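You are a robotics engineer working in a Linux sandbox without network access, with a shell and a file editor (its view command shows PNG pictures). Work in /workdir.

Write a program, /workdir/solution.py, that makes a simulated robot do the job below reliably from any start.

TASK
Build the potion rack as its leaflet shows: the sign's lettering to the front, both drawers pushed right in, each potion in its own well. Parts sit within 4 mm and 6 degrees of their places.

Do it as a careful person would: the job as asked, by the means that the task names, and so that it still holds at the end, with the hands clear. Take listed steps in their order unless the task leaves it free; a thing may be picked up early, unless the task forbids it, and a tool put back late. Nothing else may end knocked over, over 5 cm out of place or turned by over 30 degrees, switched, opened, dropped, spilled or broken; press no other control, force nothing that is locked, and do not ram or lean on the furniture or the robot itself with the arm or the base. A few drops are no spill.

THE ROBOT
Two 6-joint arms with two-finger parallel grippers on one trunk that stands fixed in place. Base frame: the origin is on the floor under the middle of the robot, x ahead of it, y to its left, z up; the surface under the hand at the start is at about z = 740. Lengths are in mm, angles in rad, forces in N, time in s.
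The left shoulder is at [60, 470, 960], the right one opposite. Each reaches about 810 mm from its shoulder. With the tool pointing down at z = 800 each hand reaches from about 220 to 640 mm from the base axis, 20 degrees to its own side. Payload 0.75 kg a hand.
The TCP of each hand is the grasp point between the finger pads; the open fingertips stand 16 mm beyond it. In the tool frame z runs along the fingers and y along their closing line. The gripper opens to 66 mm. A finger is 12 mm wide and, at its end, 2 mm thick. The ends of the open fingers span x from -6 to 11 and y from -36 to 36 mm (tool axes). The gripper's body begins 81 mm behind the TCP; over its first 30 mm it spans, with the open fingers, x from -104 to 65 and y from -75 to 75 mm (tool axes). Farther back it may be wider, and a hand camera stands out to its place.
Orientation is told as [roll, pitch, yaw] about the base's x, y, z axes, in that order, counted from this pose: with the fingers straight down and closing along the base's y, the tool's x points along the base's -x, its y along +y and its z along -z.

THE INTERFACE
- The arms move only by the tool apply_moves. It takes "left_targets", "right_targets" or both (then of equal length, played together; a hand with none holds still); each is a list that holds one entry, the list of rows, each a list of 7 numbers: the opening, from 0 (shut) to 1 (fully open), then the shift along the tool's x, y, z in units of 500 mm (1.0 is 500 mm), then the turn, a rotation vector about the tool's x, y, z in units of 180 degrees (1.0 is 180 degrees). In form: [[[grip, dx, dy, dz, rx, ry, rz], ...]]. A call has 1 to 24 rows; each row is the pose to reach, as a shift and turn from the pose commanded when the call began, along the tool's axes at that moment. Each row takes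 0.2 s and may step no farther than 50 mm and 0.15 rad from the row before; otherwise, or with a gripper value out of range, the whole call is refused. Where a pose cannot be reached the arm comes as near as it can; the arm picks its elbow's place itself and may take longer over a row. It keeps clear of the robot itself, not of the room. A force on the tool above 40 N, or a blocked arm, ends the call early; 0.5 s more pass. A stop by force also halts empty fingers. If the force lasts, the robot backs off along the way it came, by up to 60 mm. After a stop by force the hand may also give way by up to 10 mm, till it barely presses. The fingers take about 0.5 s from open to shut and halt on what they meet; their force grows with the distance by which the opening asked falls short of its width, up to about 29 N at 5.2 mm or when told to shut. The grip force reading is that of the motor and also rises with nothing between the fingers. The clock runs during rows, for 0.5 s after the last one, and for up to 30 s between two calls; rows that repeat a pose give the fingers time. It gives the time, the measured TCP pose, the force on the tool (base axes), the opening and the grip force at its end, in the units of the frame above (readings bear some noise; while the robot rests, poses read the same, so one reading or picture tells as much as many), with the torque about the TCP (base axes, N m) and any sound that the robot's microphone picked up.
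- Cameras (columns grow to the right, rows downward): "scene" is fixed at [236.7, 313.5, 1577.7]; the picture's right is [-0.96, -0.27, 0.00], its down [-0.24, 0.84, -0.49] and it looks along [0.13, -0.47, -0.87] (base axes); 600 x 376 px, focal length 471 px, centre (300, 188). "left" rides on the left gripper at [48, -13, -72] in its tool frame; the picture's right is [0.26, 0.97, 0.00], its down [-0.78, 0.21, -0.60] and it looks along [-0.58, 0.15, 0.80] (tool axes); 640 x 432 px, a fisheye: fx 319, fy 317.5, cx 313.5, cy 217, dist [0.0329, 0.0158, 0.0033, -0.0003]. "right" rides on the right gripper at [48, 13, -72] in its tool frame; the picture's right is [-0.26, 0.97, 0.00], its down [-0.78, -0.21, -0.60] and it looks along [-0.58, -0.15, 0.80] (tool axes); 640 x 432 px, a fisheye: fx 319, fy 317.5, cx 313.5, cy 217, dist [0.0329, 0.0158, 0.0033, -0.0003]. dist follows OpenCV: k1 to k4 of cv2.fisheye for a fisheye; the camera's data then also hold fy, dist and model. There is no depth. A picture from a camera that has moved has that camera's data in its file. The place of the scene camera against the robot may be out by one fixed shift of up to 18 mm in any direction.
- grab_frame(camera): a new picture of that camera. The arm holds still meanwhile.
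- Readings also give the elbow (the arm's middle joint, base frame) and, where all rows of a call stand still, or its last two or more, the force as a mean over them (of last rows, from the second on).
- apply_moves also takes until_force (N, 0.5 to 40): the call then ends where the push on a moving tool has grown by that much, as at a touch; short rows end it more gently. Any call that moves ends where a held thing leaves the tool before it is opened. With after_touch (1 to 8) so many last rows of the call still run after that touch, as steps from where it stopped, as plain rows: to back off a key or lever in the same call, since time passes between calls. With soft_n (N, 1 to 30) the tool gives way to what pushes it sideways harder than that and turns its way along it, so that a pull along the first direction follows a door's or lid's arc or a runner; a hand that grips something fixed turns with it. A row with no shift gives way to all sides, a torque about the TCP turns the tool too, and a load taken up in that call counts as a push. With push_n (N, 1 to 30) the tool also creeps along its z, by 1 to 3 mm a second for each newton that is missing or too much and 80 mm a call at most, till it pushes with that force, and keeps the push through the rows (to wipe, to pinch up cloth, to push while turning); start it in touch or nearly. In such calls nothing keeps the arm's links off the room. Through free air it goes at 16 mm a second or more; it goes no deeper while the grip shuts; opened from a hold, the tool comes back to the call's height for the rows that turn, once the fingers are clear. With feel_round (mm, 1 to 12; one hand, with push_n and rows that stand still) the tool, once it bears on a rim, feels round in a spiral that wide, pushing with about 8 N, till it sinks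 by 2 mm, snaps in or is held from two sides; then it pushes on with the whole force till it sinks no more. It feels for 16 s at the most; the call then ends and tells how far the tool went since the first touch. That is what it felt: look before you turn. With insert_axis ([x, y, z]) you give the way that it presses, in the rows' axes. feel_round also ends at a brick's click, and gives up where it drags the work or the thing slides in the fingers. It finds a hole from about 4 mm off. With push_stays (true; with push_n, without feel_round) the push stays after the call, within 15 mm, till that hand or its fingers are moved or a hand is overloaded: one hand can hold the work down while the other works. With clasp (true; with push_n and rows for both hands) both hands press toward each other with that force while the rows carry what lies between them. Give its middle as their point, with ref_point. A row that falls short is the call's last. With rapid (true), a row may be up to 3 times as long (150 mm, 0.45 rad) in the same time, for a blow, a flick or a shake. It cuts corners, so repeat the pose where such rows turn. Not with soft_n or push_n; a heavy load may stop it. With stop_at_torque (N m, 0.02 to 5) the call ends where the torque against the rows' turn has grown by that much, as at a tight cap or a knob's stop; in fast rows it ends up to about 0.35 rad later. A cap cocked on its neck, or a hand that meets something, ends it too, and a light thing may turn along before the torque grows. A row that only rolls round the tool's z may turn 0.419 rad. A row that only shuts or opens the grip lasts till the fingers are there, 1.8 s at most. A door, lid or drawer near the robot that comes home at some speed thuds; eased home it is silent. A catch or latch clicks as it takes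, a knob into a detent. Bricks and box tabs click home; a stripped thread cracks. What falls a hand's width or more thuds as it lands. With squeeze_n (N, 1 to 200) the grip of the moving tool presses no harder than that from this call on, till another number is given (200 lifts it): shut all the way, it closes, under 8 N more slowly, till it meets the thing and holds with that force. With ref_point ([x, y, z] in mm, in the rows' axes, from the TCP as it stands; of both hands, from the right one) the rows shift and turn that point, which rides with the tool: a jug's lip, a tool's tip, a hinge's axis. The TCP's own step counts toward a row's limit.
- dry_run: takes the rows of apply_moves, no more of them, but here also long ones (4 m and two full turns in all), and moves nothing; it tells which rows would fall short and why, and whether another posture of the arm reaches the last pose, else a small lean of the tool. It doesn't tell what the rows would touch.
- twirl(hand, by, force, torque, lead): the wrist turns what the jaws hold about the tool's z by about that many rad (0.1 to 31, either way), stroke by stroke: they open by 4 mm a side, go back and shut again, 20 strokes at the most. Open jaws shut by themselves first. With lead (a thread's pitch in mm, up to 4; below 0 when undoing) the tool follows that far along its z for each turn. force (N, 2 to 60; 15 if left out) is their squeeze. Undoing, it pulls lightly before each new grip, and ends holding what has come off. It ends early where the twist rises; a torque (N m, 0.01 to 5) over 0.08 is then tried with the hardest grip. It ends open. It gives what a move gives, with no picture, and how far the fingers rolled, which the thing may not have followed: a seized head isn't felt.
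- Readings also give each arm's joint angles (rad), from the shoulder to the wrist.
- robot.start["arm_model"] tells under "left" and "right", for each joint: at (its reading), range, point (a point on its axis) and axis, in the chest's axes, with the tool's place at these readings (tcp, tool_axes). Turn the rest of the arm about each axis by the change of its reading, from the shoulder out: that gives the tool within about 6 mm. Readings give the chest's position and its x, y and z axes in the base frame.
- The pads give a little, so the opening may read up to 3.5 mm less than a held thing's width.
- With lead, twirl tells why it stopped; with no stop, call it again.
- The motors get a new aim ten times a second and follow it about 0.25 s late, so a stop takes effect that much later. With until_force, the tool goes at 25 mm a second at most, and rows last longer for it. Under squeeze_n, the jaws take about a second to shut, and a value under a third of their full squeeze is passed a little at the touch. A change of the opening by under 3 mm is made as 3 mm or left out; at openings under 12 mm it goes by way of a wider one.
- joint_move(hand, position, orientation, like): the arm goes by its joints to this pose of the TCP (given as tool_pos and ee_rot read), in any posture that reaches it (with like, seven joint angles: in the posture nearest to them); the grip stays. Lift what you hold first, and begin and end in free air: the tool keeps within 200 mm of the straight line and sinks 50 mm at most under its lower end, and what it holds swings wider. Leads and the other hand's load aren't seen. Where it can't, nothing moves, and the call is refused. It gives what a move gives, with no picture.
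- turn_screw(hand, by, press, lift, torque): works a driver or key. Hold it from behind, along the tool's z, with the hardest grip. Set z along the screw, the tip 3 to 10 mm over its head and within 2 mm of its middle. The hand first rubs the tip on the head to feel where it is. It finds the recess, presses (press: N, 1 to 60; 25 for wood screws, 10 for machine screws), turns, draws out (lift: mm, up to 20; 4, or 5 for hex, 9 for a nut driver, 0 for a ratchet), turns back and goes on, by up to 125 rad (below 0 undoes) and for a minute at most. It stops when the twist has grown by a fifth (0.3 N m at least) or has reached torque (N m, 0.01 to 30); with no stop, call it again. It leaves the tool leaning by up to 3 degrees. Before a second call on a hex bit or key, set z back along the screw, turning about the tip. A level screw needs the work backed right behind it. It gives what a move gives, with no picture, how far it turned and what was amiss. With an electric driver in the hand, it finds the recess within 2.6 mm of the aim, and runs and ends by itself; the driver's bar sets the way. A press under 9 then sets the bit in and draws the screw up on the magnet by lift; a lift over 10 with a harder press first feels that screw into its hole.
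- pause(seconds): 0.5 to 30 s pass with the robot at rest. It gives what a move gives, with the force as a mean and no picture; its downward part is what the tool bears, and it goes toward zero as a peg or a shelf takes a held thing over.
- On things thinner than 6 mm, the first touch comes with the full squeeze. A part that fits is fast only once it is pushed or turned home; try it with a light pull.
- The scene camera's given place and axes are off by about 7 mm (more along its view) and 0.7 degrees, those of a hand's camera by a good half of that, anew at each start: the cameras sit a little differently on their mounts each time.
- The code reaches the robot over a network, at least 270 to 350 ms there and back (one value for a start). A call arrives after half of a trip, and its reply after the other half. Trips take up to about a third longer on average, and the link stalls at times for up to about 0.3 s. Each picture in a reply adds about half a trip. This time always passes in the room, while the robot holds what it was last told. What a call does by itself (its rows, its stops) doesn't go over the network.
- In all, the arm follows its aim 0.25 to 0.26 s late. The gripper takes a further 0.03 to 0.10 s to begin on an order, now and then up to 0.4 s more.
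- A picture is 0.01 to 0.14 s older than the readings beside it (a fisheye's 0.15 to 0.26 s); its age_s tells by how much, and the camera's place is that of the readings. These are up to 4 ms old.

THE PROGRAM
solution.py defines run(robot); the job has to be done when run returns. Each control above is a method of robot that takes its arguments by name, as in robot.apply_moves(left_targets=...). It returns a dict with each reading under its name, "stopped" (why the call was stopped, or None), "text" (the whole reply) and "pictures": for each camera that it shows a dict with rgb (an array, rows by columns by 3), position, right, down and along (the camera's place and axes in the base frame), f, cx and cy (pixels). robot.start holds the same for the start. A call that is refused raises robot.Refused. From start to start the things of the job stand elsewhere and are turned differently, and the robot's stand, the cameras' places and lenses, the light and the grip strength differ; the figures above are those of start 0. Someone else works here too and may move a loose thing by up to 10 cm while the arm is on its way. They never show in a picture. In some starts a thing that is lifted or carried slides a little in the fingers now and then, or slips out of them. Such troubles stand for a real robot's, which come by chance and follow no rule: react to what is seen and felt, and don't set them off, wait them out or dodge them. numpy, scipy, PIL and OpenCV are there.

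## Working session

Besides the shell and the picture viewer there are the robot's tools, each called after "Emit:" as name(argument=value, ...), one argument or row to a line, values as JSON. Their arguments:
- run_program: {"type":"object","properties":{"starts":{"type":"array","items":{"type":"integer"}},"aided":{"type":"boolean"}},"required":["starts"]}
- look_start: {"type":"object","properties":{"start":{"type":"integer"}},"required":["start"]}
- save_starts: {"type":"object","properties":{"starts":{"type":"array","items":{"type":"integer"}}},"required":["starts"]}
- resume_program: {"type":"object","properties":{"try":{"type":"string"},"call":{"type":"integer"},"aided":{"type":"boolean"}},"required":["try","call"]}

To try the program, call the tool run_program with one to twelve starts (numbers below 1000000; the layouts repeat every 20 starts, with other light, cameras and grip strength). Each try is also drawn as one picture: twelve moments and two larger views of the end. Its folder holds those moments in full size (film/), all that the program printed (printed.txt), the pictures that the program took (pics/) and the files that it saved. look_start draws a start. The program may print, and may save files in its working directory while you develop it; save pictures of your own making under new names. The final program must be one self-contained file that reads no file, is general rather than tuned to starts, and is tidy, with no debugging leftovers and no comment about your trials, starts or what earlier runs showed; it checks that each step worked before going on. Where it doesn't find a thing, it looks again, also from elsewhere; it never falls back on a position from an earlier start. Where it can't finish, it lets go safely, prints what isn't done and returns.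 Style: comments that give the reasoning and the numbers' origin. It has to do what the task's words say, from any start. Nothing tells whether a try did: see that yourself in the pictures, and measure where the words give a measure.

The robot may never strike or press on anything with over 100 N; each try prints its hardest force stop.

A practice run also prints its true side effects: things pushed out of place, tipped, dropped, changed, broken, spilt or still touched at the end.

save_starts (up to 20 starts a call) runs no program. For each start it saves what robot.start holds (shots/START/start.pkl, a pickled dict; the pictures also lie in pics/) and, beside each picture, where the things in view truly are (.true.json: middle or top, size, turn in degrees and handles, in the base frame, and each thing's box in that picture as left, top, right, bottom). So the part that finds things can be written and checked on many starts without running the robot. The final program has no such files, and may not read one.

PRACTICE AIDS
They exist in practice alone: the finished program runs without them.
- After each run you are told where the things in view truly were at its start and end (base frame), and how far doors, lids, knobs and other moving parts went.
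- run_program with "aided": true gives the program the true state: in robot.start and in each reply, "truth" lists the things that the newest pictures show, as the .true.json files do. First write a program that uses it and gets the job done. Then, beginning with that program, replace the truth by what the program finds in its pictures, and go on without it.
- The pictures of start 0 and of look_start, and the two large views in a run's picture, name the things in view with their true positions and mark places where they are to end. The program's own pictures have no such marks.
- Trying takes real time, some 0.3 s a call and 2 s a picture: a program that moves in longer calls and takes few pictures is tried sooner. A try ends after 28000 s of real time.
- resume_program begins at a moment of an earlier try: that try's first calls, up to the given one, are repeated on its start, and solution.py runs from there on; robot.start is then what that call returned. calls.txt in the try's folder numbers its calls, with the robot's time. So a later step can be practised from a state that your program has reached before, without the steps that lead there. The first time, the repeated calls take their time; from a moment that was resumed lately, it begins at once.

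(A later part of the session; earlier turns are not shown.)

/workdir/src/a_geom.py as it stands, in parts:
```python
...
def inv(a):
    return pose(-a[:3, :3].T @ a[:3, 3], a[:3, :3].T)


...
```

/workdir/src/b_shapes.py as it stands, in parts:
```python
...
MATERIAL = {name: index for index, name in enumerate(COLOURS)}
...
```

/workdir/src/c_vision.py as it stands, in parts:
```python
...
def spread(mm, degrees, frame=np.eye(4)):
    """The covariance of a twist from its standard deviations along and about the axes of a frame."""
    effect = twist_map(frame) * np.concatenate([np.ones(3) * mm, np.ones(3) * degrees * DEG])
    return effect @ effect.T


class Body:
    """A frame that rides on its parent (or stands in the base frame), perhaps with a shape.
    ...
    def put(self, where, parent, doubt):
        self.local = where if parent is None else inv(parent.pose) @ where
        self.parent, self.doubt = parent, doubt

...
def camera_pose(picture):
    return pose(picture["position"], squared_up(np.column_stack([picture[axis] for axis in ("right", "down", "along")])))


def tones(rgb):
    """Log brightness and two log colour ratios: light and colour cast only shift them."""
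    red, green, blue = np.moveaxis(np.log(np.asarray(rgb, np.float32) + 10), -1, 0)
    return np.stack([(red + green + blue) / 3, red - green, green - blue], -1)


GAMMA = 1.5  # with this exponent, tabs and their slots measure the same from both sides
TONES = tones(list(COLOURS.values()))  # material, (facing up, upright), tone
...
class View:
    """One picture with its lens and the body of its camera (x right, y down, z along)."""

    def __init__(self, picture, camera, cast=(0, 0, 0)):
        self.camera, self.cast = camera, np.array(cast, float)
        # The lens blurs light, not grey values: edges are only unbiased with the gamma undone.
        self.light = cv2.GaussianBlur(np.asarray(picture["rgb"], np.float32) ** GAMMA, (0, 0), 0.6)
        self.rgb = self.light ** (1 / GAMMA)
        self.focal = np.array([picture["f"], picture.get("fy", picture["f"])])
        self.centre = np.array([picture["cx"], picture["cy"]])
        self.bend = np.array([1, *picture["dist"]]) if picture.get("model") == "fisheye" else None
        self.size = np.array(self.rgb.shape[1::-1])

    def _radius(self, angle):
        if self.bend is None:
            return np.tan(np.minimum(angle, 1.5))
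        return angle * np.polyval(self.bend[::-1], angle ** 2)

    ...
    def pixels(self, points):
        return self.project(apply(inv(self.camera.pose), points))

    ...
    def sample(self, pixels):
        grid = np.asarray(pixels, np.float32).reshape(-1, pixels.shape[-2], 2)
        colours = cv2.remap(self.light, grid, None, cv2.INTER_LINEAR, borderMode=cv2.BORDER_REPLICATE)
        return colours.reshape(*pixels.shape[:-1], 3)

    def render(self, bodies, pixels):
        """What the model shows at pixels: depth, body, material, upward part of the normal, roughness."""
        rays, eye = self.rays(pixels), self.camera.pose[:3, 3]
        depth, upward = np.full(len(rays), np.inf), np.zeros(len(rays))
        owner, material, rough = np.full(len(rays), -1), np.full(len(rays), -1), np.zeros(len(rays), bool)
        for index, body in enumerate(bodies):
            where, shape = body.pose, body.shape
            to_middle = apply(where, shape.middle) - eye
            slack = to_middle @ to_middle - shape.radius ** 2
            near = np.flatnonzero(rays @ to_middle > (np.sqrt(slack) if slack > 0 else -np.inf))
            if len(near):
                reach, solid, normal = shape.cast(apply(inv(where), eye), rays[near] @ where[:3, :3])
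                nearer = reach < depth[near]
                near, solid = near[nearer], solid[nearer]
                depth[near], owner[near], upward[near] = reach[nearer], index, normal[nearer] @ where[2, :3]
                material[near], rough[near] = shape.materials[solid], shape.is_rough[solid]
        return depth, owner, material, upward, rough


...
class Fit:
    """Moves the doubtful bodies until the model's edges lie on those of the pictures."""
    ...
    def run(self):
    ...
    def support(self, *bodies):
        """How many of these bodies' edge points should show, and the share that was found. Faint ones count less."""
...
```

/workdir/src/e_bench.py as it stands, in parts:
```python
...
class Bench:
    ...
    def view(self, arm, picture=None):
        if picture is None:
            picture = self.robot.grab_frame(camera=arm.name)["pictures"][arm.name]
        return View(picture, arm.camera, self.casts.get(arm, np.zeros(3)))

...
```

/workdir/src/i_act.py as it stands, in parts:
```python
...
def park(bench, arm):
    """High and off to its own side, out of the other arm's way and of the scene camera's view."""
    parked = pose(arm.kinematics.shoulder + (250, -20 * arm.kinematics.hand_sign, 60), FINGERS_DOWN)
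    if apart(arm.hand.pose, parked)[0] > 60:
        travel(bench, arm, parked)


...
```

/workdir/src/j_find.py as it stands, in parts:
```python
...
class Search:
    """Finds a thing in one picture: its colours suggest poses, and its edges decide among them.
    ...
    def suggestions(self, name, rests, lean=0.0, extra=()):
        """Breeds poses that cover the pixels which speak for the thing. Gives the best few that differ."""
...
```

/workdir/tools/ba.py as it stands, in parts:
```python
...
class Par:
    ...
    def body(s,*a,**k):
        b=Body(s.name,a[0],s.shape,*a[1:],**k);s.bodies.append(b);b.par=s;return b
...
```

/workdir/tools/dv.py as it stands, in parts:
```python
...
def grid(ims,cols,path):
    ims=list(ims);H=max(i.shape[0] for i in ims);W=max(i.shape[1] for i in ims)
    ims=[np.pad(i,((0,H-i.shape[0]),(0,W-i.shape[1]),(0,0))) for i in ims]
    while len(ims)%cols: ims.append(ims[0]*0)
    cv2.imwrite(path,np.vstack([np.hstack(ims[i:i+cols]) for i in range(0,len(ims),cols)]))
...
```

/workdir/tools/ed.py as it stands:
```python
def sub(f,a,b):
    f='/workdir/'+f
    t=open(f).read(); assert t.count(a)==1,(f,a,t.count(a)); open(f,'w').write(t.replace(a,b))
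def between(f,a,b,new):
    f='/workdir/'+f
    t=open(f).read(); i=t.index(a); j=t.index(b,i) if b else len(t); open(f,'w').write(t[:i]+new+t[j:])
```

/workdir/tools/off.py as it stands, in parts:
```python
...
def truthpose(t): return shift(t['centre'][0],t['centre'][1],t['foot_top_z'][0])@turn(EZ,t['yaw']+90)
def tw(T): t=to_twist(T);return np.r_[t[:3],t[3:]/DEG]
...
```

```bash
cd /workdir; cat src/k_seat.py src/l_job.py exp/dev.py exp/all1.py exp/survey.py tmp/det.py tools/off.py tools/dv.py tools/build.py
```

```text
from j_find import *

# ----------------------------------------------------------------------------
# Feeling a part into its place
# ----------------------------------------------------------------------------


class Seating:
    """One attempt along one way. command is the displacement that the arm is told, which a touch keeps it from."""

    PUSH = 2.5  # N: enough to stay in touch, too little to twist a part in the fingers
    DRAG = 4.0  # N: above the friction of that push, well under the 10 N that shift the board

    def __init__(self, bench, arm, place, way):
        self.bench, self.arm, self.part, self.place, self.way = bench, arm, arm.held, place, way
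        self.command = way.entry.copy()

    def tool(self, displacement):
        return self.place.pose @ self.way.displaced(displacement) @ inv(self.part.local)

    @property
    def displacement(self):
        return self.way.displacement(inv(self.place.pose) @ self.part.pose)

    def depth(self, displacement):
        return (displacement - self.way.entry)[:3] @ self.way.inward

    def lean(self, command, push=PUSH, rows=2):
        commands = np.linspace(self.command, command, rows + 1)[1:]
        self.arm.play([self.arm.error.joints_for(self.tool(step)) for step in commands], force=push * self.way.inward)
        self.command = command

    def land(self):
        for mm in 20, 6:
            self.arm.move(self.tool(self.way.before(mm)), 10)
            sight(self.bench, self.arm, self.part)
        self.arm.settle(self.tool(self.way.before(5)), 0.9, 0.4, 3)
        self.arm.play(self.arm.line(self.tool(self.way.entry), 2))
        self.lean(self.way.entry)

    def sweep(self, direction, goal, deep_enough):
        """Drags the part until it is there, has dropped in or is blocked, and then eases off to a light lean."""
        inward, most = self.way.inward, 2 + self.DRAG * self.arm.give(direction)
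        while True:
            now = self.displacement
            lead = (self.command - now)[:3] @ direction
            step = inward * max(self.depth(now) - self.depth(self.command), 0)
            if self.depth(now) > deep_enough or now[:3] @ direction > goal or lead > most:
                self.command = self.command + np.concatenate([step - direction * max(lead - most / 3, 0), np.zeros(3)])
                return
            self.lean(self.command + np.concatenate([step + direction * np.clip(most / 4, 1, 2), np.zeros(3)]))

    def press_home(self):
        """Straightens the part while it still leans on the walls, then pushes, and rocks it if it binds."""
        way = self.way
        halfway = way.inward * (self.depth(way.end) - self.depth(self.command)) / 3
        self.lean(np.concatenate([self.command[:3] + halfway, way.end[3:]]), rows=5)
        self.lean(way.end, rows=5)
        for push in 4, 6, 9, None:
            sight(self.bench, self.arm, self.part)
            if self.depth(way.end) - self.depth(self.displacement) < 1.5:
                return True
            if push:
                for across in np.delete(np.eye(3), np.abs(way.inward).argmax(), axis=0):
                    for sign in 1, -1, 0:
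                        self.lean(way.end + sign * np.concatenate([2 * across, 1.5 * across]), push)
        return False

    def back_out(self):
        now, self.arm.trim[:] = self.displacement, 0
        self.arm.move(self.tool(now - np.concatenate([self.way.inward * (self.depth(now) + 18), np.zeros(3)])), 6)

    def run(self):
        self.land()
        for sweep in self.way.sweeps:
            self.sweep(*sweep)
        sight(self.bench, self.arm, self.part)
        if self.depth(self.displacement) > 2.2 and self.press_home():
            self.lean(self.displacement, 1)
            return True
        self.back_out()
        return False


def seat(bench, part, hold, place):
    """Fits the held part in and lets go. The retries take turns among the ways that need the same posture."""
    arm = hold.arm
    part.relabel(inv(hold.twin))
    ways = [hold.way] + [way for way in place.ways if way is not hold.way and np.array_equal(way.pivot, hold.way.pivot)]
    travel(bench, arm, Seating(bench, arm, place, hold.way).tool(hold.way.before(20)))
    for way in itertools.islice(itertools.cycle(ways), 4):
        if Seating(bench, arm, place, way).run():
            let_go(arm)
            # Its place guides it sideways. How deep it has gone and how it leans is for the picture to tell.
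            guide = np.where(np.abs(way.inward), 2, place.play[:3] / 2 + 0.2)
            part.put(place.pose @ shift(*way.end[:3]), None, spread(guide, (1.5, 1.5, 0.5 if way.inward[2] else 1.5)))
            sight(bench, arm, part)
            return
    raise Mishap(f"the {place.title} didn't go in")


def push_drawer(bench, drawer, place):
    """Pushes a drawer that stands in its bay right in, with the shut fingertips on its knob."""
    knob, options, obstacles = apply(place.pose, (-43, 0, 18)), [], bench.obstacles(drawer)
    way_left = max((inv(drawer.pose) @ place.pose)[0, 3], 0)
    for arm, tilt, yaw, flip in itertools.product(bench.arms, (20, 32, 45), (-40, -20, 0, 20, 40), (0, 180)):
        tool = shift(*knob) @ turn(EZ, yaw) @ turn(EY, -tilt) @ pose(axes=FINGERS_DOWN) @ turn(EZ, flip)
        corner = np.array([4.4 + 5 * np.sign(tool[0, 0]), 0, 16])  # the one of the fingertips' corners that leads
        tools = np.array([shift(-back) @ tool @ shift(*-corner) for back in (-2, way_left / 2, way_left + 12)])
        flaw = posture_flaw(arm, tools).max() + abs(yaw) / 50 + apart(arm.hand.pose, tool)[0] / 200
        if flaw < np.inf:
            options.append((flaw + crowding(arm, 0, tools, obstacles) + crowding(arm, PEEP, tools[2:], obstacles), arm, tools))
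    flaw, arm, tools = min(options, key=lambda option: option[0], default=(np.inf, None, None))
    if flaw == np.inf:
        raise Mishap(f"no hand can reach the {place.title}'s knob")
    park(bench, bench.other(arm))
    arm.opening = PEEP
    travel(bench, arm, tools[2])
    sight(bench, arm, drawer)
    arm.grip(0)
    arm.settle(drawer.pose @ shift(-7) @ inv(place.pose) @ tools[0])
    postures = arm.line(tools[0], 3)
    arm.play(postures)
    arm.play(postures[-1:] * 2, force=3 * place.pose[:3, 0])
    drawer.lay(place.pose, 3, 1)
    arm.move(shift(-30) @ tools[0], 10)
    arm.grip(PEEP)
    sight(bench, arm, drawer)
from k_seat import *

# ----------------------------------------------------------------------------
# The job
# ----------------------------------------------------------------------------


def sits(part, place):
    """Well inside the task's 4 mm and 6 degrees, which leaves room for the pictures' error."""
    relative = inv(place.plinth.pose @ place.local) @ part.pose
    off = np.linalg.norm(apply(relative, part.shape.middle) - part.shape.middle)
    turned = min(apart(twin, relative)[1] for twin in symmetries_of(part.name))
    if part.kind == "potion":
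        turned = np.arccos(min(relative[2, 2], 1)) / DEG
    return off < 2.8 and turned < 4.5


def fetch_and_fit(bench, part, place, route):
    """Follows the route, planning on after each change of hold, until the part is seated."""
    for _ in range(4):
        arm = route.first.arm
        if arm.held is not part:
            pick_up(bench, part, route.first)
        if route.seat:
            seat(bench, part, route.seat, place)
            if part.kind == "drawer":
                push_drawer(bench, part, place)
            return
        if route.taker:
            hand_over(bench, part, arm, route.taker, route.meeting)
        else:
            put_down(bench, arm, route.spot)
        route = plan_route(bench, part, place)
        if route is None:
            break
    raise Mishap(f"no way to bring the {part.name} to its place")


def build_one(bench, places):
    """Fills whichever of a step's open places is easiest to fill."""
    options = [(plan_route(bench, part, place), part, place) for place in places if not place.part
               for part in bench.parts if part.name == place.name and not part.place]
    options = [option for option in options if option[0]]
    if not options:
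        raise Mishap(f"no way to bring a {places[0].name} to its place")
    route, part, place = min(options, key=lambda option: option[0].flaw)
    fetch_and_fit(bench, part, place, route)
    if not sits(part, place):
        raise Mishap(f"the {place.title} doesn't sit right")
    place.part, part.place = part, place
    part.keep_to_place()
import pickle, time, traceback
np.set_printoptions(precision=1,suppress=True,linewidth=200)
def P(x,y,z,r=0,p=0,w=0): return shift(x,y,z)@turn(EZ,w)@turn(EY,p)@turn(EX,r)@pose(axes=FINGERS_DOWN)
def tw(T): t=to_twist(T);return np.r_[t[:3],t[3:]/DEG]
def overlay(view,edges,scale=1.5):
    im=cv2.resize(np.clip(view.rgb[...,::-1],0,255).astype('u1'),None,fx=scale,fy=scale,interpolation=cv2.INTER_CUBIC)
    if edges is not None and len(edges.owner):
        off=edges.offsets();pl,w,_=edges.match(off,0.8)
        for p,ww in zip(edges.pixels+off[:,None]*edges.across,w):
            cv2.circle(im,tuple(((p+.5)*scale*16-8).astype(int)),16,(255,255,0) if ww>0.45 else (255,0,255),-1,cv2.LINE_AA,4)
    return im[::-1,::-1].copy() if view.bend is not None else im
DEV=dict(n=0,calls=0,truth=None,fit=None)
KIND={'stepped side':'side','drawer divider':'divider','bottle tread':'tread','herb drawer':'drawer','potions sign':'sign'}
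def truthpose(t): return shift(t['centre'][0],t['centre'][1],t['foot_top_z'][0])@turn(EZ,t['yaw']+90)
class Spy:
    def __init__(s,robot): s.robot=robot;s.start=robot.start;s.Refused=robot.Refused
    def __getattr__(s,name):
        def call(**k):
            try: r=getattr(s.robot,name)(**k)
            except s.Refused as e: print('   REFUSED',name,e);raise
            DEV['calls']+=1;DEV['reply']=r
            if r.get('truth'): DEV['truth']=r['truth']
            if 'out of reach' in r.get('text',''): print('   SHORT',[l for l in r['text'].split('\n') if 'out of reach' in l])
            if r.get('stopped'): print('   STOPPED',DEV['calls'],r['stopped'])
            return r
        return call
def after(cls,name,fn):
    old=getattr(cls,name)
    def new(self,*a,**k):
        r=old(self,*a,**k);fn(self,r,*a,**k);return r
    setattr(cls,name,new)
def announce(name,fn):
    old=globals()[name]
    def new(*a,**k):
        print(f'[{DEV["calls"]}] {name}',fn(*a,**k));return old(*a,**k)
    globals()[name]=new
def _note(self,r,reply):
    q=np.delete(reply[self.name+'_joint angles'],2)
    if np.abs(q-self.q).max()>0.05: print('   POSTURE DIFFERS',q.tolist(),self.q.round(3).tolist())
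after(Arm,'note',_note)
after(Fit,'run',lambda self,r:DEV.update(fit=self))
_view=Bench.view
def _viewed(self,arm,picture=None):
    DEV['before']=arm.hand.pose.copy();return _view(self,arm,picture)
Bench.view=_viewed
def _look(self,ok,arm,part=None):
    DEV['n']+=1;f=DEV['fit']
    for e in f.edges: cv2.imwrite(f'fit{DEV["calls"]:04d}.jpg',overlay(e.view,e))
    s=f'   look{DEV["calls"]} {arm.name[0]} ok={ok} rack={f.support(self.plinth,self.board)[0]},{f.support(self.plinth,self.board)[1]:.2f} hand{tw(inv(DEV["before"])@arm.hand.pose)}'
    if part:
        s+=f' {part.name}={f.support(part)[0]},{f.support(part)[1]:.2f}'
        if part.parent is arm.hand: s+=f' w={arm.width}'
        s+=f' at{tw(inv(self.plinth.pose)@part.pose)}'
        T=[t for t in DEV['truth'] or [] if KIND.get(t['name'],t['name'])==part.name]
        if T:
            c=apply(part.pose,part.shape.middle);t=min(T,key=lambda t:np.linalg.norm(t['centre']-c));s+=f' err{c-t["centre"]}'
    weak=[f'{p.name}:{f.support(p)[0]},{f.support(p)[1]:.2f}' for p in self.parts if p is not part and f.support(p)[0]>15 and f.support(p)[1]<0.5]
    print(s,*weak)
after(Bench,'look',_look)
after(Seating,'lean',lambda self,r,*a,**k:print(f'      lean{DEV["calls"]} cmd{self.command} now{self.displacement} F{self.arm.force} depth {self.depth(self.displacement):.1f}'))
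after(Seating,'run',lambda self,r:print('    seating ->',r,self.displacement))
_sweep=Seating.sweep
def sweep(self,*a): print('    sweep',a,self.displacement);return _sweep(self,*a)
Seating.sweep=sweep
def desc(h,where=None):
    g=h.grasp;s=f"{h.arm.name[0].upper()} {h.flaw:.1f} p{g.pinch.round()}"
    if where is not None:
        T=where@h.twin@g.tool;s+=f" z{(T[:3,2]*10).round()} cam{(T[:3,0]*10).round()} str{h.arm.kinematics.stretch(T):.0f}"
    return s.replace('. ',' ').replace('.]',']').replace('  ',' ')
announce('pick_up',lambda b,p,h:f'{p.name} {desc(h,p.pose)}')
announce('seat',lambda b,p,h,pl:f'{pl.title} {desc(h,pl.pose)} pivot{h.way.pivot} entry{h.way.entry}')
announce('hand_over',lambda b,p,g,t,m:f'{p.name} {m[:3,3]} {desc(t,m)}')
announce('put_down',lambda b,a,s:tw(s))
announce('push_drawer',lambda b,d,pl:pl.title)
def from_truth(robot):
    b=Bench(robot)
    for t in robot.start['truth']:
        n=KIND.get(t['name'],t['name'])
        if n=='potion rack plinth': b.plinth.local=truthpose(t)
        elif n in SHAPES:
            p=Part(n);p.lay(truthpose(t),.7,.7);b.parts.append(p)
    if not any(p.name=='divider' for p in b.parts):
        p=Part('divider');p.lay(b.plinth.pose@shift(60,148,0),.7,.7);b.parts.append(p)
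    for a in b.arms:
        b.calibrate_camera(a,robot.start['pictures'][a.name])
        f=b.fit(a,b.view(a,robot.start['pictures'][a.name]));b.keep(a,f);print(a.name,f.support(*b.things),tw(inv(a.read)@a.hand.pose))
    for a in b.arms: a.resync()
    return b
def checkpoint(b,steps):
    idx=lambda x,l:None if x is None else l.index(x)
    S=dict(start={k:v for k,v in b.robot.start.items()},plinth=b.plinth.local,casts=[b.casts.get(a) for a in b.arms],calls=DEV['calls'],
      arms=[dict(err=(a.error.state,a.error.doubt,a.error.last),cam=a.camera.local,v={k:getattr(a,k) for k in('aim','aim_is_exact','heading','trim','opening')},held=idx(a.held,b.parts),grasp=a.grasp and (a.grasp.tool,a.grasp.width,a.grasp.flaw,a.grasp.seating_flaw)) for a in b.arms],
      parts=[(p.name,p.local,idx(p.parent,[a.hand for a in b.arms]),p.doubt,p.drift,p.place and p.place.title) for p in b.parts])
    pickle.dump(S,open(f'state{DEV["calls"]}.pkl','wb'))
def restore(robot,path):
    S=pickle.load(open(path,'rb'));now=robot.start;robot.start=S['start'];b=Bench(robot);DEV['calls']=S['calls']
    b.plinth.local=S['plinth'];steps=leaflet_steps(b.plinth);places={p.title:p for s in steps for p in s}
    for n,l,par,d,dr,t in S['parts']:
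        p=Part(n);p.local,p.parent,p.doubt,p.drift=l,None if par is None else b.arms[par].hand,d,dr;b.parts.append(p)
        if t: p.place=places[t];places[t].part=p
    for a,s,c in zip(b.arms,S['arms'],S['casts']):
        a.error.state,a.error.doubt,a.error.last=s['err'];a.camera.local=s['cam'];a.__dict__.update(s['v']);a.note(now)
        if c is not None: b.casts[a]=c
        a.held=None if s['held'] is None else b.parts[s['held']];a.grasp=s['grasp'] and Grasp(*s['grasp'])
    return b,steps
RESUME='/workdir/runs/014_start7/state177.pkl'
def run(robot):
    t0=time.time();robot=Spy(robot)
    if RESUME: b,steps=restore(robot,RESUME)
    else: b=from_truth(robot);steps=leaflet_steps(b.plinth)
    try:
        for places in steps:
            while not all(p.part for p in places):
                checkpoint(b,steps);print('== checkpoint',DEV['calls']);build_one(b,places)
    except Mishap as e: print('MISHAP',e)
    print('real',time.time()-t0)
def run(robot):
    robot=Spy(robot);b=from_truth(robot);out=[];T=robot.start['truth']
    for a in b.arms: park(b,a)
    r=robot.grab_frame(camera='scene');out.append(('scene',r['pictures']['scene'],None,None))
    L,R=b.arms
    for a,t,d,dist in ((L,(0,200,30),(0.5,0,-1),330),(L,(0,200,30),(0.3,-0.6,-1),330),(L,(-100,60,0),(0,0,-1),330),(R,(-10,-220,0),(0.5,0,-1),320),(R,(-10,-220,0),(0.2,0.6,-1),320),(R,(-100,-60,0),(0,0,-1),330)):
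        park(b,b.other(a))
        flaw,tool=viewpoint(b,a,apply(b.plinth.pose,t),d,dist)
        if tool is None: print('no view',t,d);continue
        travel(b,a,tool);pic=robot.grab_frame(camera=a.name)['pictures'][a.name];T=T+DEV['truth']
        read=a.read.copy();f=b.fit(a,b.view(a,pic));b.keep(a,f);print(a.name,t,d,round(flaw,1),f.support(*b.things),tw(inv(read)@a.hand.pose))
        out.append((a.name,pic,dict(DEV['reply'],pictures=None),(a.hand.pose,a.camera.local,b.casts[a])))
    pickle.dump((out,list({(t['name'],tuple(t['centre'])):t for t in T}.values()),robot.start),open('survey.pkl','wb'))
from off import *
from dv import draw,grid
def setup(st):
    b=Bench(Fake(st));T=alltruth(st);parts=[]
    for t in T:
        n=KIND.get(t['name'],t['name'])
        if n=='potion rack plinth': b.plinth.local=truthpose(t)
        elif n in SHAPES: p=Part(n);p.lay(truthpose(t),.3,.3);parts.append(p)
    if not any(p.name=='divider' for p in parts): p=Part('divider');p.lay(b.plinth.pose@shift(60,148,0),.5,.5);parts.append(p)
    b.parts=parts;return b
if __name__=='__main__':
  for st in map(int,sys.argv[1:]):
    b=setup(st);parts=b.parts
    for a in b.arms:
        pic=b.robot.start['pictures'][a.name];b.parts=parts
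        b.calibrate_camera(a,pic);v=b.view(a,pic);f=b.fit(a,v);b.keep(a,f)
        vis=[p for p in parts if f.support(p)[0]>=12];print(st,a.name,'cast',v.cast*10,f.support(*b.things))
        b.parts=[];t=time.time();S=Search(v,b.bodies,b.plinth.pose[2,3]);print('  init %.1f'%(time.time()-t))
        for n in dict.fromkeys(p.name for p in vis):
            t=time.time();sug=S.suggestions(n,[np.eye(4)]);m=SHAPES[n].middle
            for p in vis:
                if p.name==n:
                    d=[(np.linalg.norm(apply(w,m)-apply(p.pose,m)),min(apart(w@tw_,p.pose)[1] for tw_ in symmetries_of(n))) for w in sug]
                    k=int(np.argmin([x+y for x,y in d])) if d else None
                    print(f'   {n:14s} n={f.support(p)[0]:3d} {time.time()-t:.1f}s rank {k}/{len(sug)}',np.array(d[k]) if d else '')
import sys; sys.path.insert(0,'/workdir/src')
import glob,importlib,os
mod=os.path.basename(sorted(glob.glob('/workdir/src/[a-y]_*.py'))[-1])[:-3]
exec(f'from {mod} import *')
import pickle,json,time
np.set_printoptions(precision=1,suppress=True,linewidth=200)
KIND={'stepped side':'side','drawer divider':'divider','bottle tread':'tread','herb drawer':'drawer','potions sign':'sign'}
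def truthpose(t): return shift(t['centre'][0],t['centre'][1],t['foot_top_z'][0])@turn(EZ,t['yaw']+90)
def tw(T): t=to_twist(T);return np.r_[t[:3],t[3:]/DEG]
def alltruth(st):
    th={}
    for c in ['scene','left','right']:
        for t in json.load(open(f'/workdir/shots/{st}/pics/000_{c}.true.json'))['things']: th[(t['name'],tuple(t['centre']))]=t
    return list(th.values())
class Fake:
    def __init__(s,st): s.start=pickle.load(open(f'/workdir/shots/{st}/start.pkl','rb'))
def offline(st):
    b=Bench(Fake(st));T=alltruth(st)
    for t in T:
        n=KIND.get(t['name'],t['name'])
        if n=='potion rack plinth': b.plinth.local=truthpose(t)
        elif n in SHAPES: b.parts.append(Body(n,truthpose(t),SHAPES[n]))
    if not any(p.name=='divider' for p in b.parts): b.parts.append(Body('divider',b.plinth.pose@shift(60,148,0),SHAPES['divider']))
    return b
import sys; sys.path.insert(0,'/workdir/src')
from c_vision import *
import pickle,json,time
np.set_printoptions(precision=2,suppress=True,linewidth=170)
def draw(view,edges=None,scale=1.5,flip=True):
    im=cv2.resize(np.clip(view.rgb[...,::-1],0,255).astype('u1'),None,fx=scale,fy=scale,interpolation=cv2.INTER_CUBIC)
    if edges is not None and len(edges.owner):
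        off=edges.offsets();pl,w,_=edges.match(off,0.8)
        for p,ww in zip(edges.pixels+off[:,None]*edges.across,w):
            cv2.circle(im,tuple(((p+.5)*scale*16-8).astype(int)),16,(255,255,0) if ww>0.45 else (255,0,255),-1,cv2.LINE_AA,4)
    return im[::-1,::-1].copy() if flip and view.bend is not None else im
def grid(ims,cols,path):
    ims=list(ims);H=max(i.shape[0] for i in ims);W=max(i.shape[1] for i in ims)
    ims=[np.pad(i,((0,H-i.shape[0]),(0,W-i.shape[1]),(0,0))) for i in ims]
    while len(ims)%cols: ims.append(ims[0]*0)
    cv2.imwrite(path,np.vstack([np.hstack(ims[i:i+cols]) for i in range(0,len(ims),cols)]))
def camT(p): return pose(p['position'],squared_up(np.c_[p['right'],p['down'],p['along']]))
def mount(s):
    return pose([48.5,s*12.9,-72.1],squared_up(np.array([[-s*0.256,0.9667,-0.001],[-0.7757,-s*0.2058,-0.5966],[-0.5768,-s*0.153,0.8024]]).T))
SG={'left':-1,'right':1}
MAKE={'stepped side':side_solids,'drawer divider':divider_solids,'bottle tread':tread_solids,'herb drawer':drawer_solids,'potions sign':sign_solids,'potion rack plinth':plinth_solids}
for c in ('red','green','blue','yellow'): MAKE[c+' potion']=(lambda n:(lambda **k:potion_solids(n,**k)))(c+' potion')
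def truthpose(t): return shift(t['centre'][0],t['centre'][1],t['foot_top_z'][0])@turn(EZ,t['yaw']+90)
import sys,glob,re,os
os.chdir('/workdir')
files=sorted(glob.glob('src/[a-y]_*.py'))
out=''
for f in files:
    t=open(f).read()
    t=re.sub(r'^from [a-y]_\w+ import \*\n+','',t,flags=re.M)
    out+=('\n\n' if out else '')+t
for name in sys.argv[1:]:
    out+='\n\n'+re.sub(r'^from [a-y]_\w+ import \*\n+','',open(f'exp/{name}.py').read(),flags=re.M)
open('solution.py','w').write(out)
compile(out,'solution.py','exec');print(len(out.splitlines()),'lines')
```

```bash
cd /workdir; cat > tmp/sv.py <<'E'
from off import *
from dv import draw,grid
ims=[]
st=int(sys.argv[1])
views,T,start=pickle.load(open(f'runs/022_start{st}/survey.pkl','rb'))
ims=[views[0][1]['rgb'][...,::-1]]+[v[1]['rgb'][::-1,::-1,::-1] for v in views[1:]]
grid(ims,3,'tmp/o.png')
for t in T: print(t['name'],np.array(t['centre']),t['yaw'])
E
./py tmp/sv.py 4
```

```text
stepped side [568. 326. 831.] 0.0
bottle tread [428. 295. 756.] -90.0
herb drawer [ 472. -101.  766.] -80.0
stepped side [508. 314. 831.] -180.0
bottle tread [327. 231. 756.] -112.0
herb drawer [ 472. -198.  766.] -105.0
potions sign [ 571. -152.  769.] -90.0
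red potion [ 378. -177.  774.] -90.0
yellow potion [371. -81. 774.] -24.0
blue potion [ 353. -233.  774.] -90.0
green potion [ 334. -124.  774.] -76.0
potion rack plinth [478.  70. 764.] -90.0
potion rack board [453.  70. 750.] -90.0
potion rack leaflet [734. -14. 873.] -90.0
drawer divider [538. 218. 773.] -90.0Traceback (most recent call last):
  File "/workdir/tmp/sv.py", line 8, in <module>
    for t in T: print(t['name'],np.array(t['centre']),t['yaw'])
                                                      ~^^^^^^^
KeyError: 'yaw'
```

View /workdir/tmp/o.png

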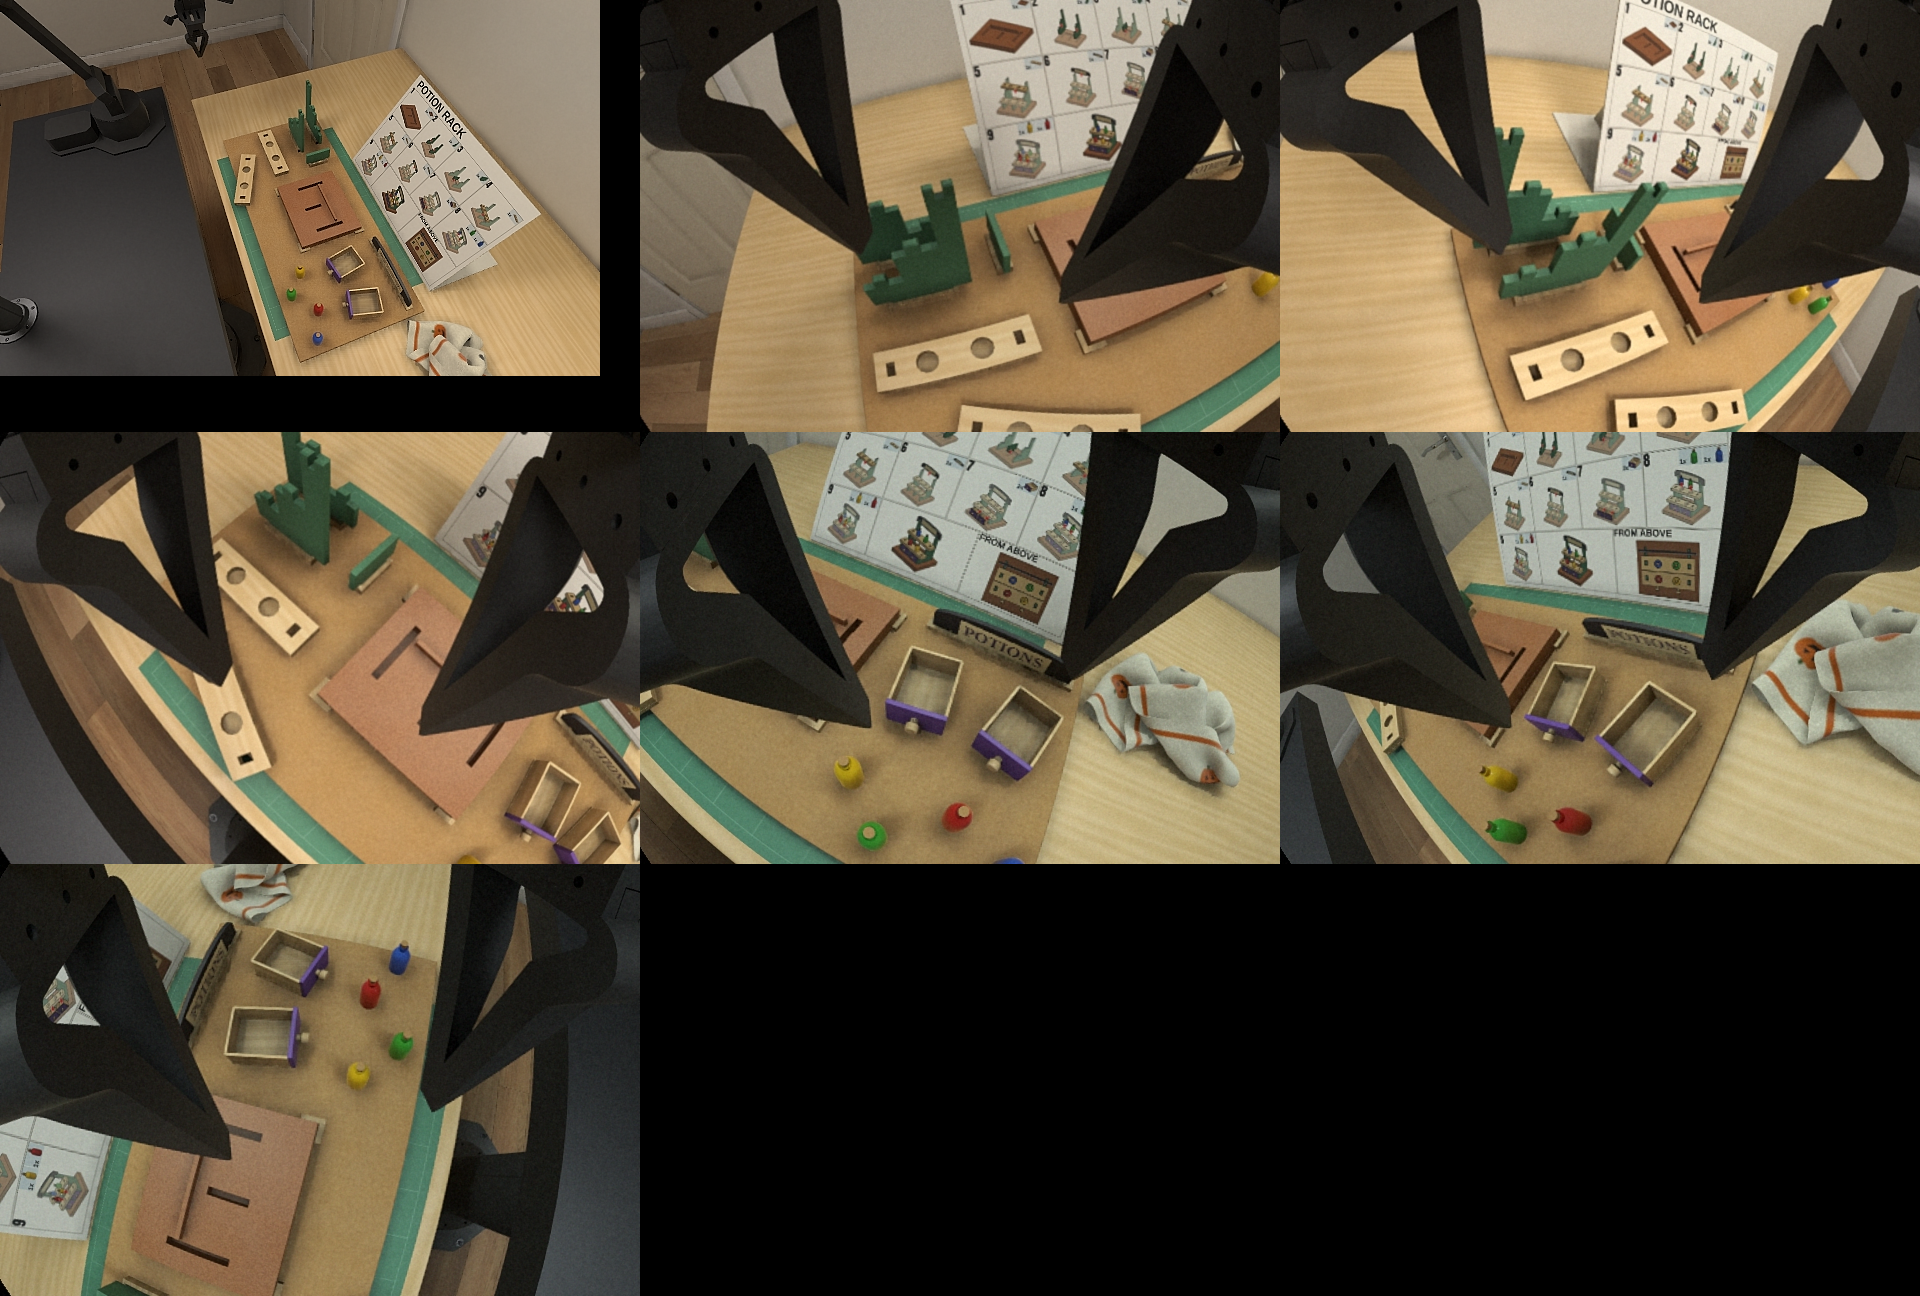

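```bash
cd /workdir; ./py - <<'E'
from ed import *
sub('src/c_vision.py','''    """One picture with its lens and the body of its camera (x right, y down, z along)."""

    def __init__(self, picture, camera, cast=(0, 0, 0)):
        self.camera, self.cast = camera, np.array(cast, float)
''','''    """One picture with its lens and the body of its camera (x right, y down, z along)."""

    def __init__(self, picture, camera, cast=(0, 0, 0)):
        self.camera, self.cast, self.foreground = camera, np.array(cast, float), []
''')
sub('src/c_vision.py','''    def _radius(self, angle):''','''    def freeze(self, foreground, doubt):
        """Keeps the camera, and the bodies that hid part of the picture, where they were when it was taken."""
        self.camera = Body(self.camera.name, self.camera.pose, doubt=doubt)
        self.foreground = [Body(body.name, inv(self.camera.pose) @ body.pose, body.shape, self.camera) for body in foreground]
        return self

    def _radius(self, angle):''')
sub('src/c_vision.py',"for index, body in enumerate(bodies):\n            where, shape = body.pose, body.shape","for index, body in enumerate([*bodies, *self.foreground]):\n            where, shape = body.pose, body.shape")
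E
cat > tmp/pl.py <<'E'
from off import *
from dv import draw,grid
BOARD_LEVEL=749.
def find_plinth(b,picture):
    camera=Body('scene camera',camera_pose(picture));view=View(picture,camera)
    middle=np.stack([*np.mgrid[330:560:10,-250:250:10],np.full((23,50),BOARD_LEVEL)],-1)
    view.cast=np.median(tones(view.sample(view.pixels(middle))**(1/GAMMA)).reshape(-1,3),0)-TONES[MATERIAL['board'],0]
    print(view.cast*10,end=' ')
    out=[]
    for where in Search(view,[],BOARD_LEVEL+9).suggestions('plinth',[np.eye(4)]):
        b.plinth.put(where,None,spread((8,8,0),(0,0,4)));camera.local=camera_pose(picture);camera.doubt=spread((5,5,10),0.7)
        f=Fit([view],b.things,b.things).run();out.append((f.support(*b.things),where,b.plinth.pose,f))
    return out
for d in sorted(glob.glob('runs/022_start*')):
    views,T,start=pickle.load(open(d+'/survey.pkl','rb'))
    class R: pass
    R.start=start;b=Bench(R);t=time.time()
    P=[truthpose(t) for t in T if t['name']=='potion rack plinth'][0]
    print(d,end=' ');out=find_plinth(b,views[0][1]);print('%.1fs'%(time.time()-t))
    for s,w,p,f in out: print('   ',s[0],round(s[1],2),tw(inv(P)@w)[[0,1,5]],tw(inv(P)@p)[[0,1,5]])
E
./py tmp/pl.py
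```

```text
runs/022_start0 [-2.48  0.13 -1.66] 0.7s
runs/022_start1 [-3.93  0.41 -0.52] 0.6s
runs/022_start10 [-4.75  0.05 -0.85] 0.7s
runs/022_start13 [-9.31 -1.17 -3.19] 0.6s
runs/022_start15 [-3.07  1.16 -0.56] 0.6s
runs/022_start18 [-10.98  -1.39  -2.7 ] 0.6s
runs/022_start19 [-13.69  -1.37  -3.03] 1.1s
    197 0.1 [-204.47  297.78  -11.29] [-207.11  304.15   -6.94]
    196 0.15 [-215.55  296.55   -3.44] [-210.15  293.73   -0.77]
    176 0.1 [-211.16  311.58  172.68] [-210.07  312.5   172.16]
    170 0.09 [-201.49  313.24  170.19] [-198.53  313.47  169.91]
    162 0.06 [-217.01  320.11  -28.89] [-218.1   320.49  -27.29]
    160 0.05 [-204.33  313.46  -35.14] [-207.86  315.78  -32.38]
runs/022_start2 [-3.97 -0.71 -1.82] 1.3s
    424 0.18 [30.27 -4.83 53.66] [28.27 -3.98 49.99]
    407 0.16 [11.95  8.19 66.08] [14.51 11.01 60.86]
    390 0.16 [18.87  1.23 70.13] [17.68  8.73 60.4 ]
    379 0.16 [10.38 16.37 62.84] [16.06 16.65 60.94]
    286 0.18 [ 31.61  11.86 -34.17] [ 35.46  15.33 -30.38]
    428 0.21 [ 29.12 -19.6  -84.61] [ 19.69  -9.93 -90.08]
runs/022_start3 [-1.81  0.35 -0.93] 0.6s
runs/022_start4 [-3.14  0.37 -0.34] 0.8s
    418 0.57 [   1.69    3.93 -176.45] [   6.61    8.56 -178.67]
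runs/022_start6 [-16.04  -1.2   -2.99] 0.6s
runs/022_start9 [-2.77  0.09 -0.79] 0.9s
    68 0.63 [10.33 12.11 -1.56] [8.68 7.43 0.3 ]
    70 0.57 [  3.05   9.49 178.03] [  2.77   5.95 179.95]
    142 0.27 [-42.62  -8.02  90.65] [-42.56  -9.31  85.05]
    91 0.29 [ 30.75  -7.6  -31.08] [ 32.63  -4.53 -29.6 ]
    87 0.28 [  1.03 -13.95 -39.98] [  5.57  -8.57 -34.36]
    160 0.19 [-17.96   1.41  68.01] [-17.51   2.54  66.36]
```

```bash
cd /workdir; cat > tmp/sv.py <<'E'
from off import *
from dv import draw,grid
ims=[]
for d in sorted(glob.glob('runs/022_start*')):
    views,T,start=pickle.load(open(d+'/survey.pkl','rb'))
    im=views[0][1]['rgb'][...,::-1].copy();cv2.putText(im,d[9:],(5,20),0,0.7,(0,255,255),2);ims.append(im)
    print(d,np.array(views[0][1]['position']),np.array(views[0][1]['along']),views[0][1]['f'])
grid(ims,3,'tmp/o.png')
E
./py tmp/sv.py
```

```text
runs/022_start0 [ 236.7  313.5 1577.7] [ 0.13 -0.47 -0.87] 470.9
runs/022_start1 [ 368.1  373.9 1578.4] [ 0.07 -0.48 -0.87] 459.3
runs/022_start10 [ 274.6 -606.2 1532.7] [ 0.17  0.61 -0.77] 370.1
runs/022_start13 [  82.2 -843.1 1581.1] [ 0.27  0.75 -0.6 ] 516.5
runs/022_start15 [ 165.4 -571.5 1570.9] [ 0.3   0.53 -0.79] 381.5
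runs/022_start18 [ 294.1 -818.8 1339.4] [ 0.12  0.81 -0.57] 408.4
runs/022_start19 [ 219.7 -734.4 1367. ] [ 0.25  0.76 -0.59] 408.9
runs/022_start2 [ 172.7 -632.9 1534.4] [ 0.32  0.56 -0.76] 371.7
runs/022_start3 [ -37.1  613.5 1835.9] [ 0.36 -0.45 -0.82] 516.5
runs/022_start4 [ 256.5 -387.3 1600. ] [ 0.2   0.53 -0.82] 372.6
runs/022_start6 [ 250.8 -663.2 1314.6] [ 0.26  0.8  -0.53] 431.9
runs/022_start9 [  -39.7 -1036.1  1953. ] [ 0.3   0.69 -0.66] 516.5
```

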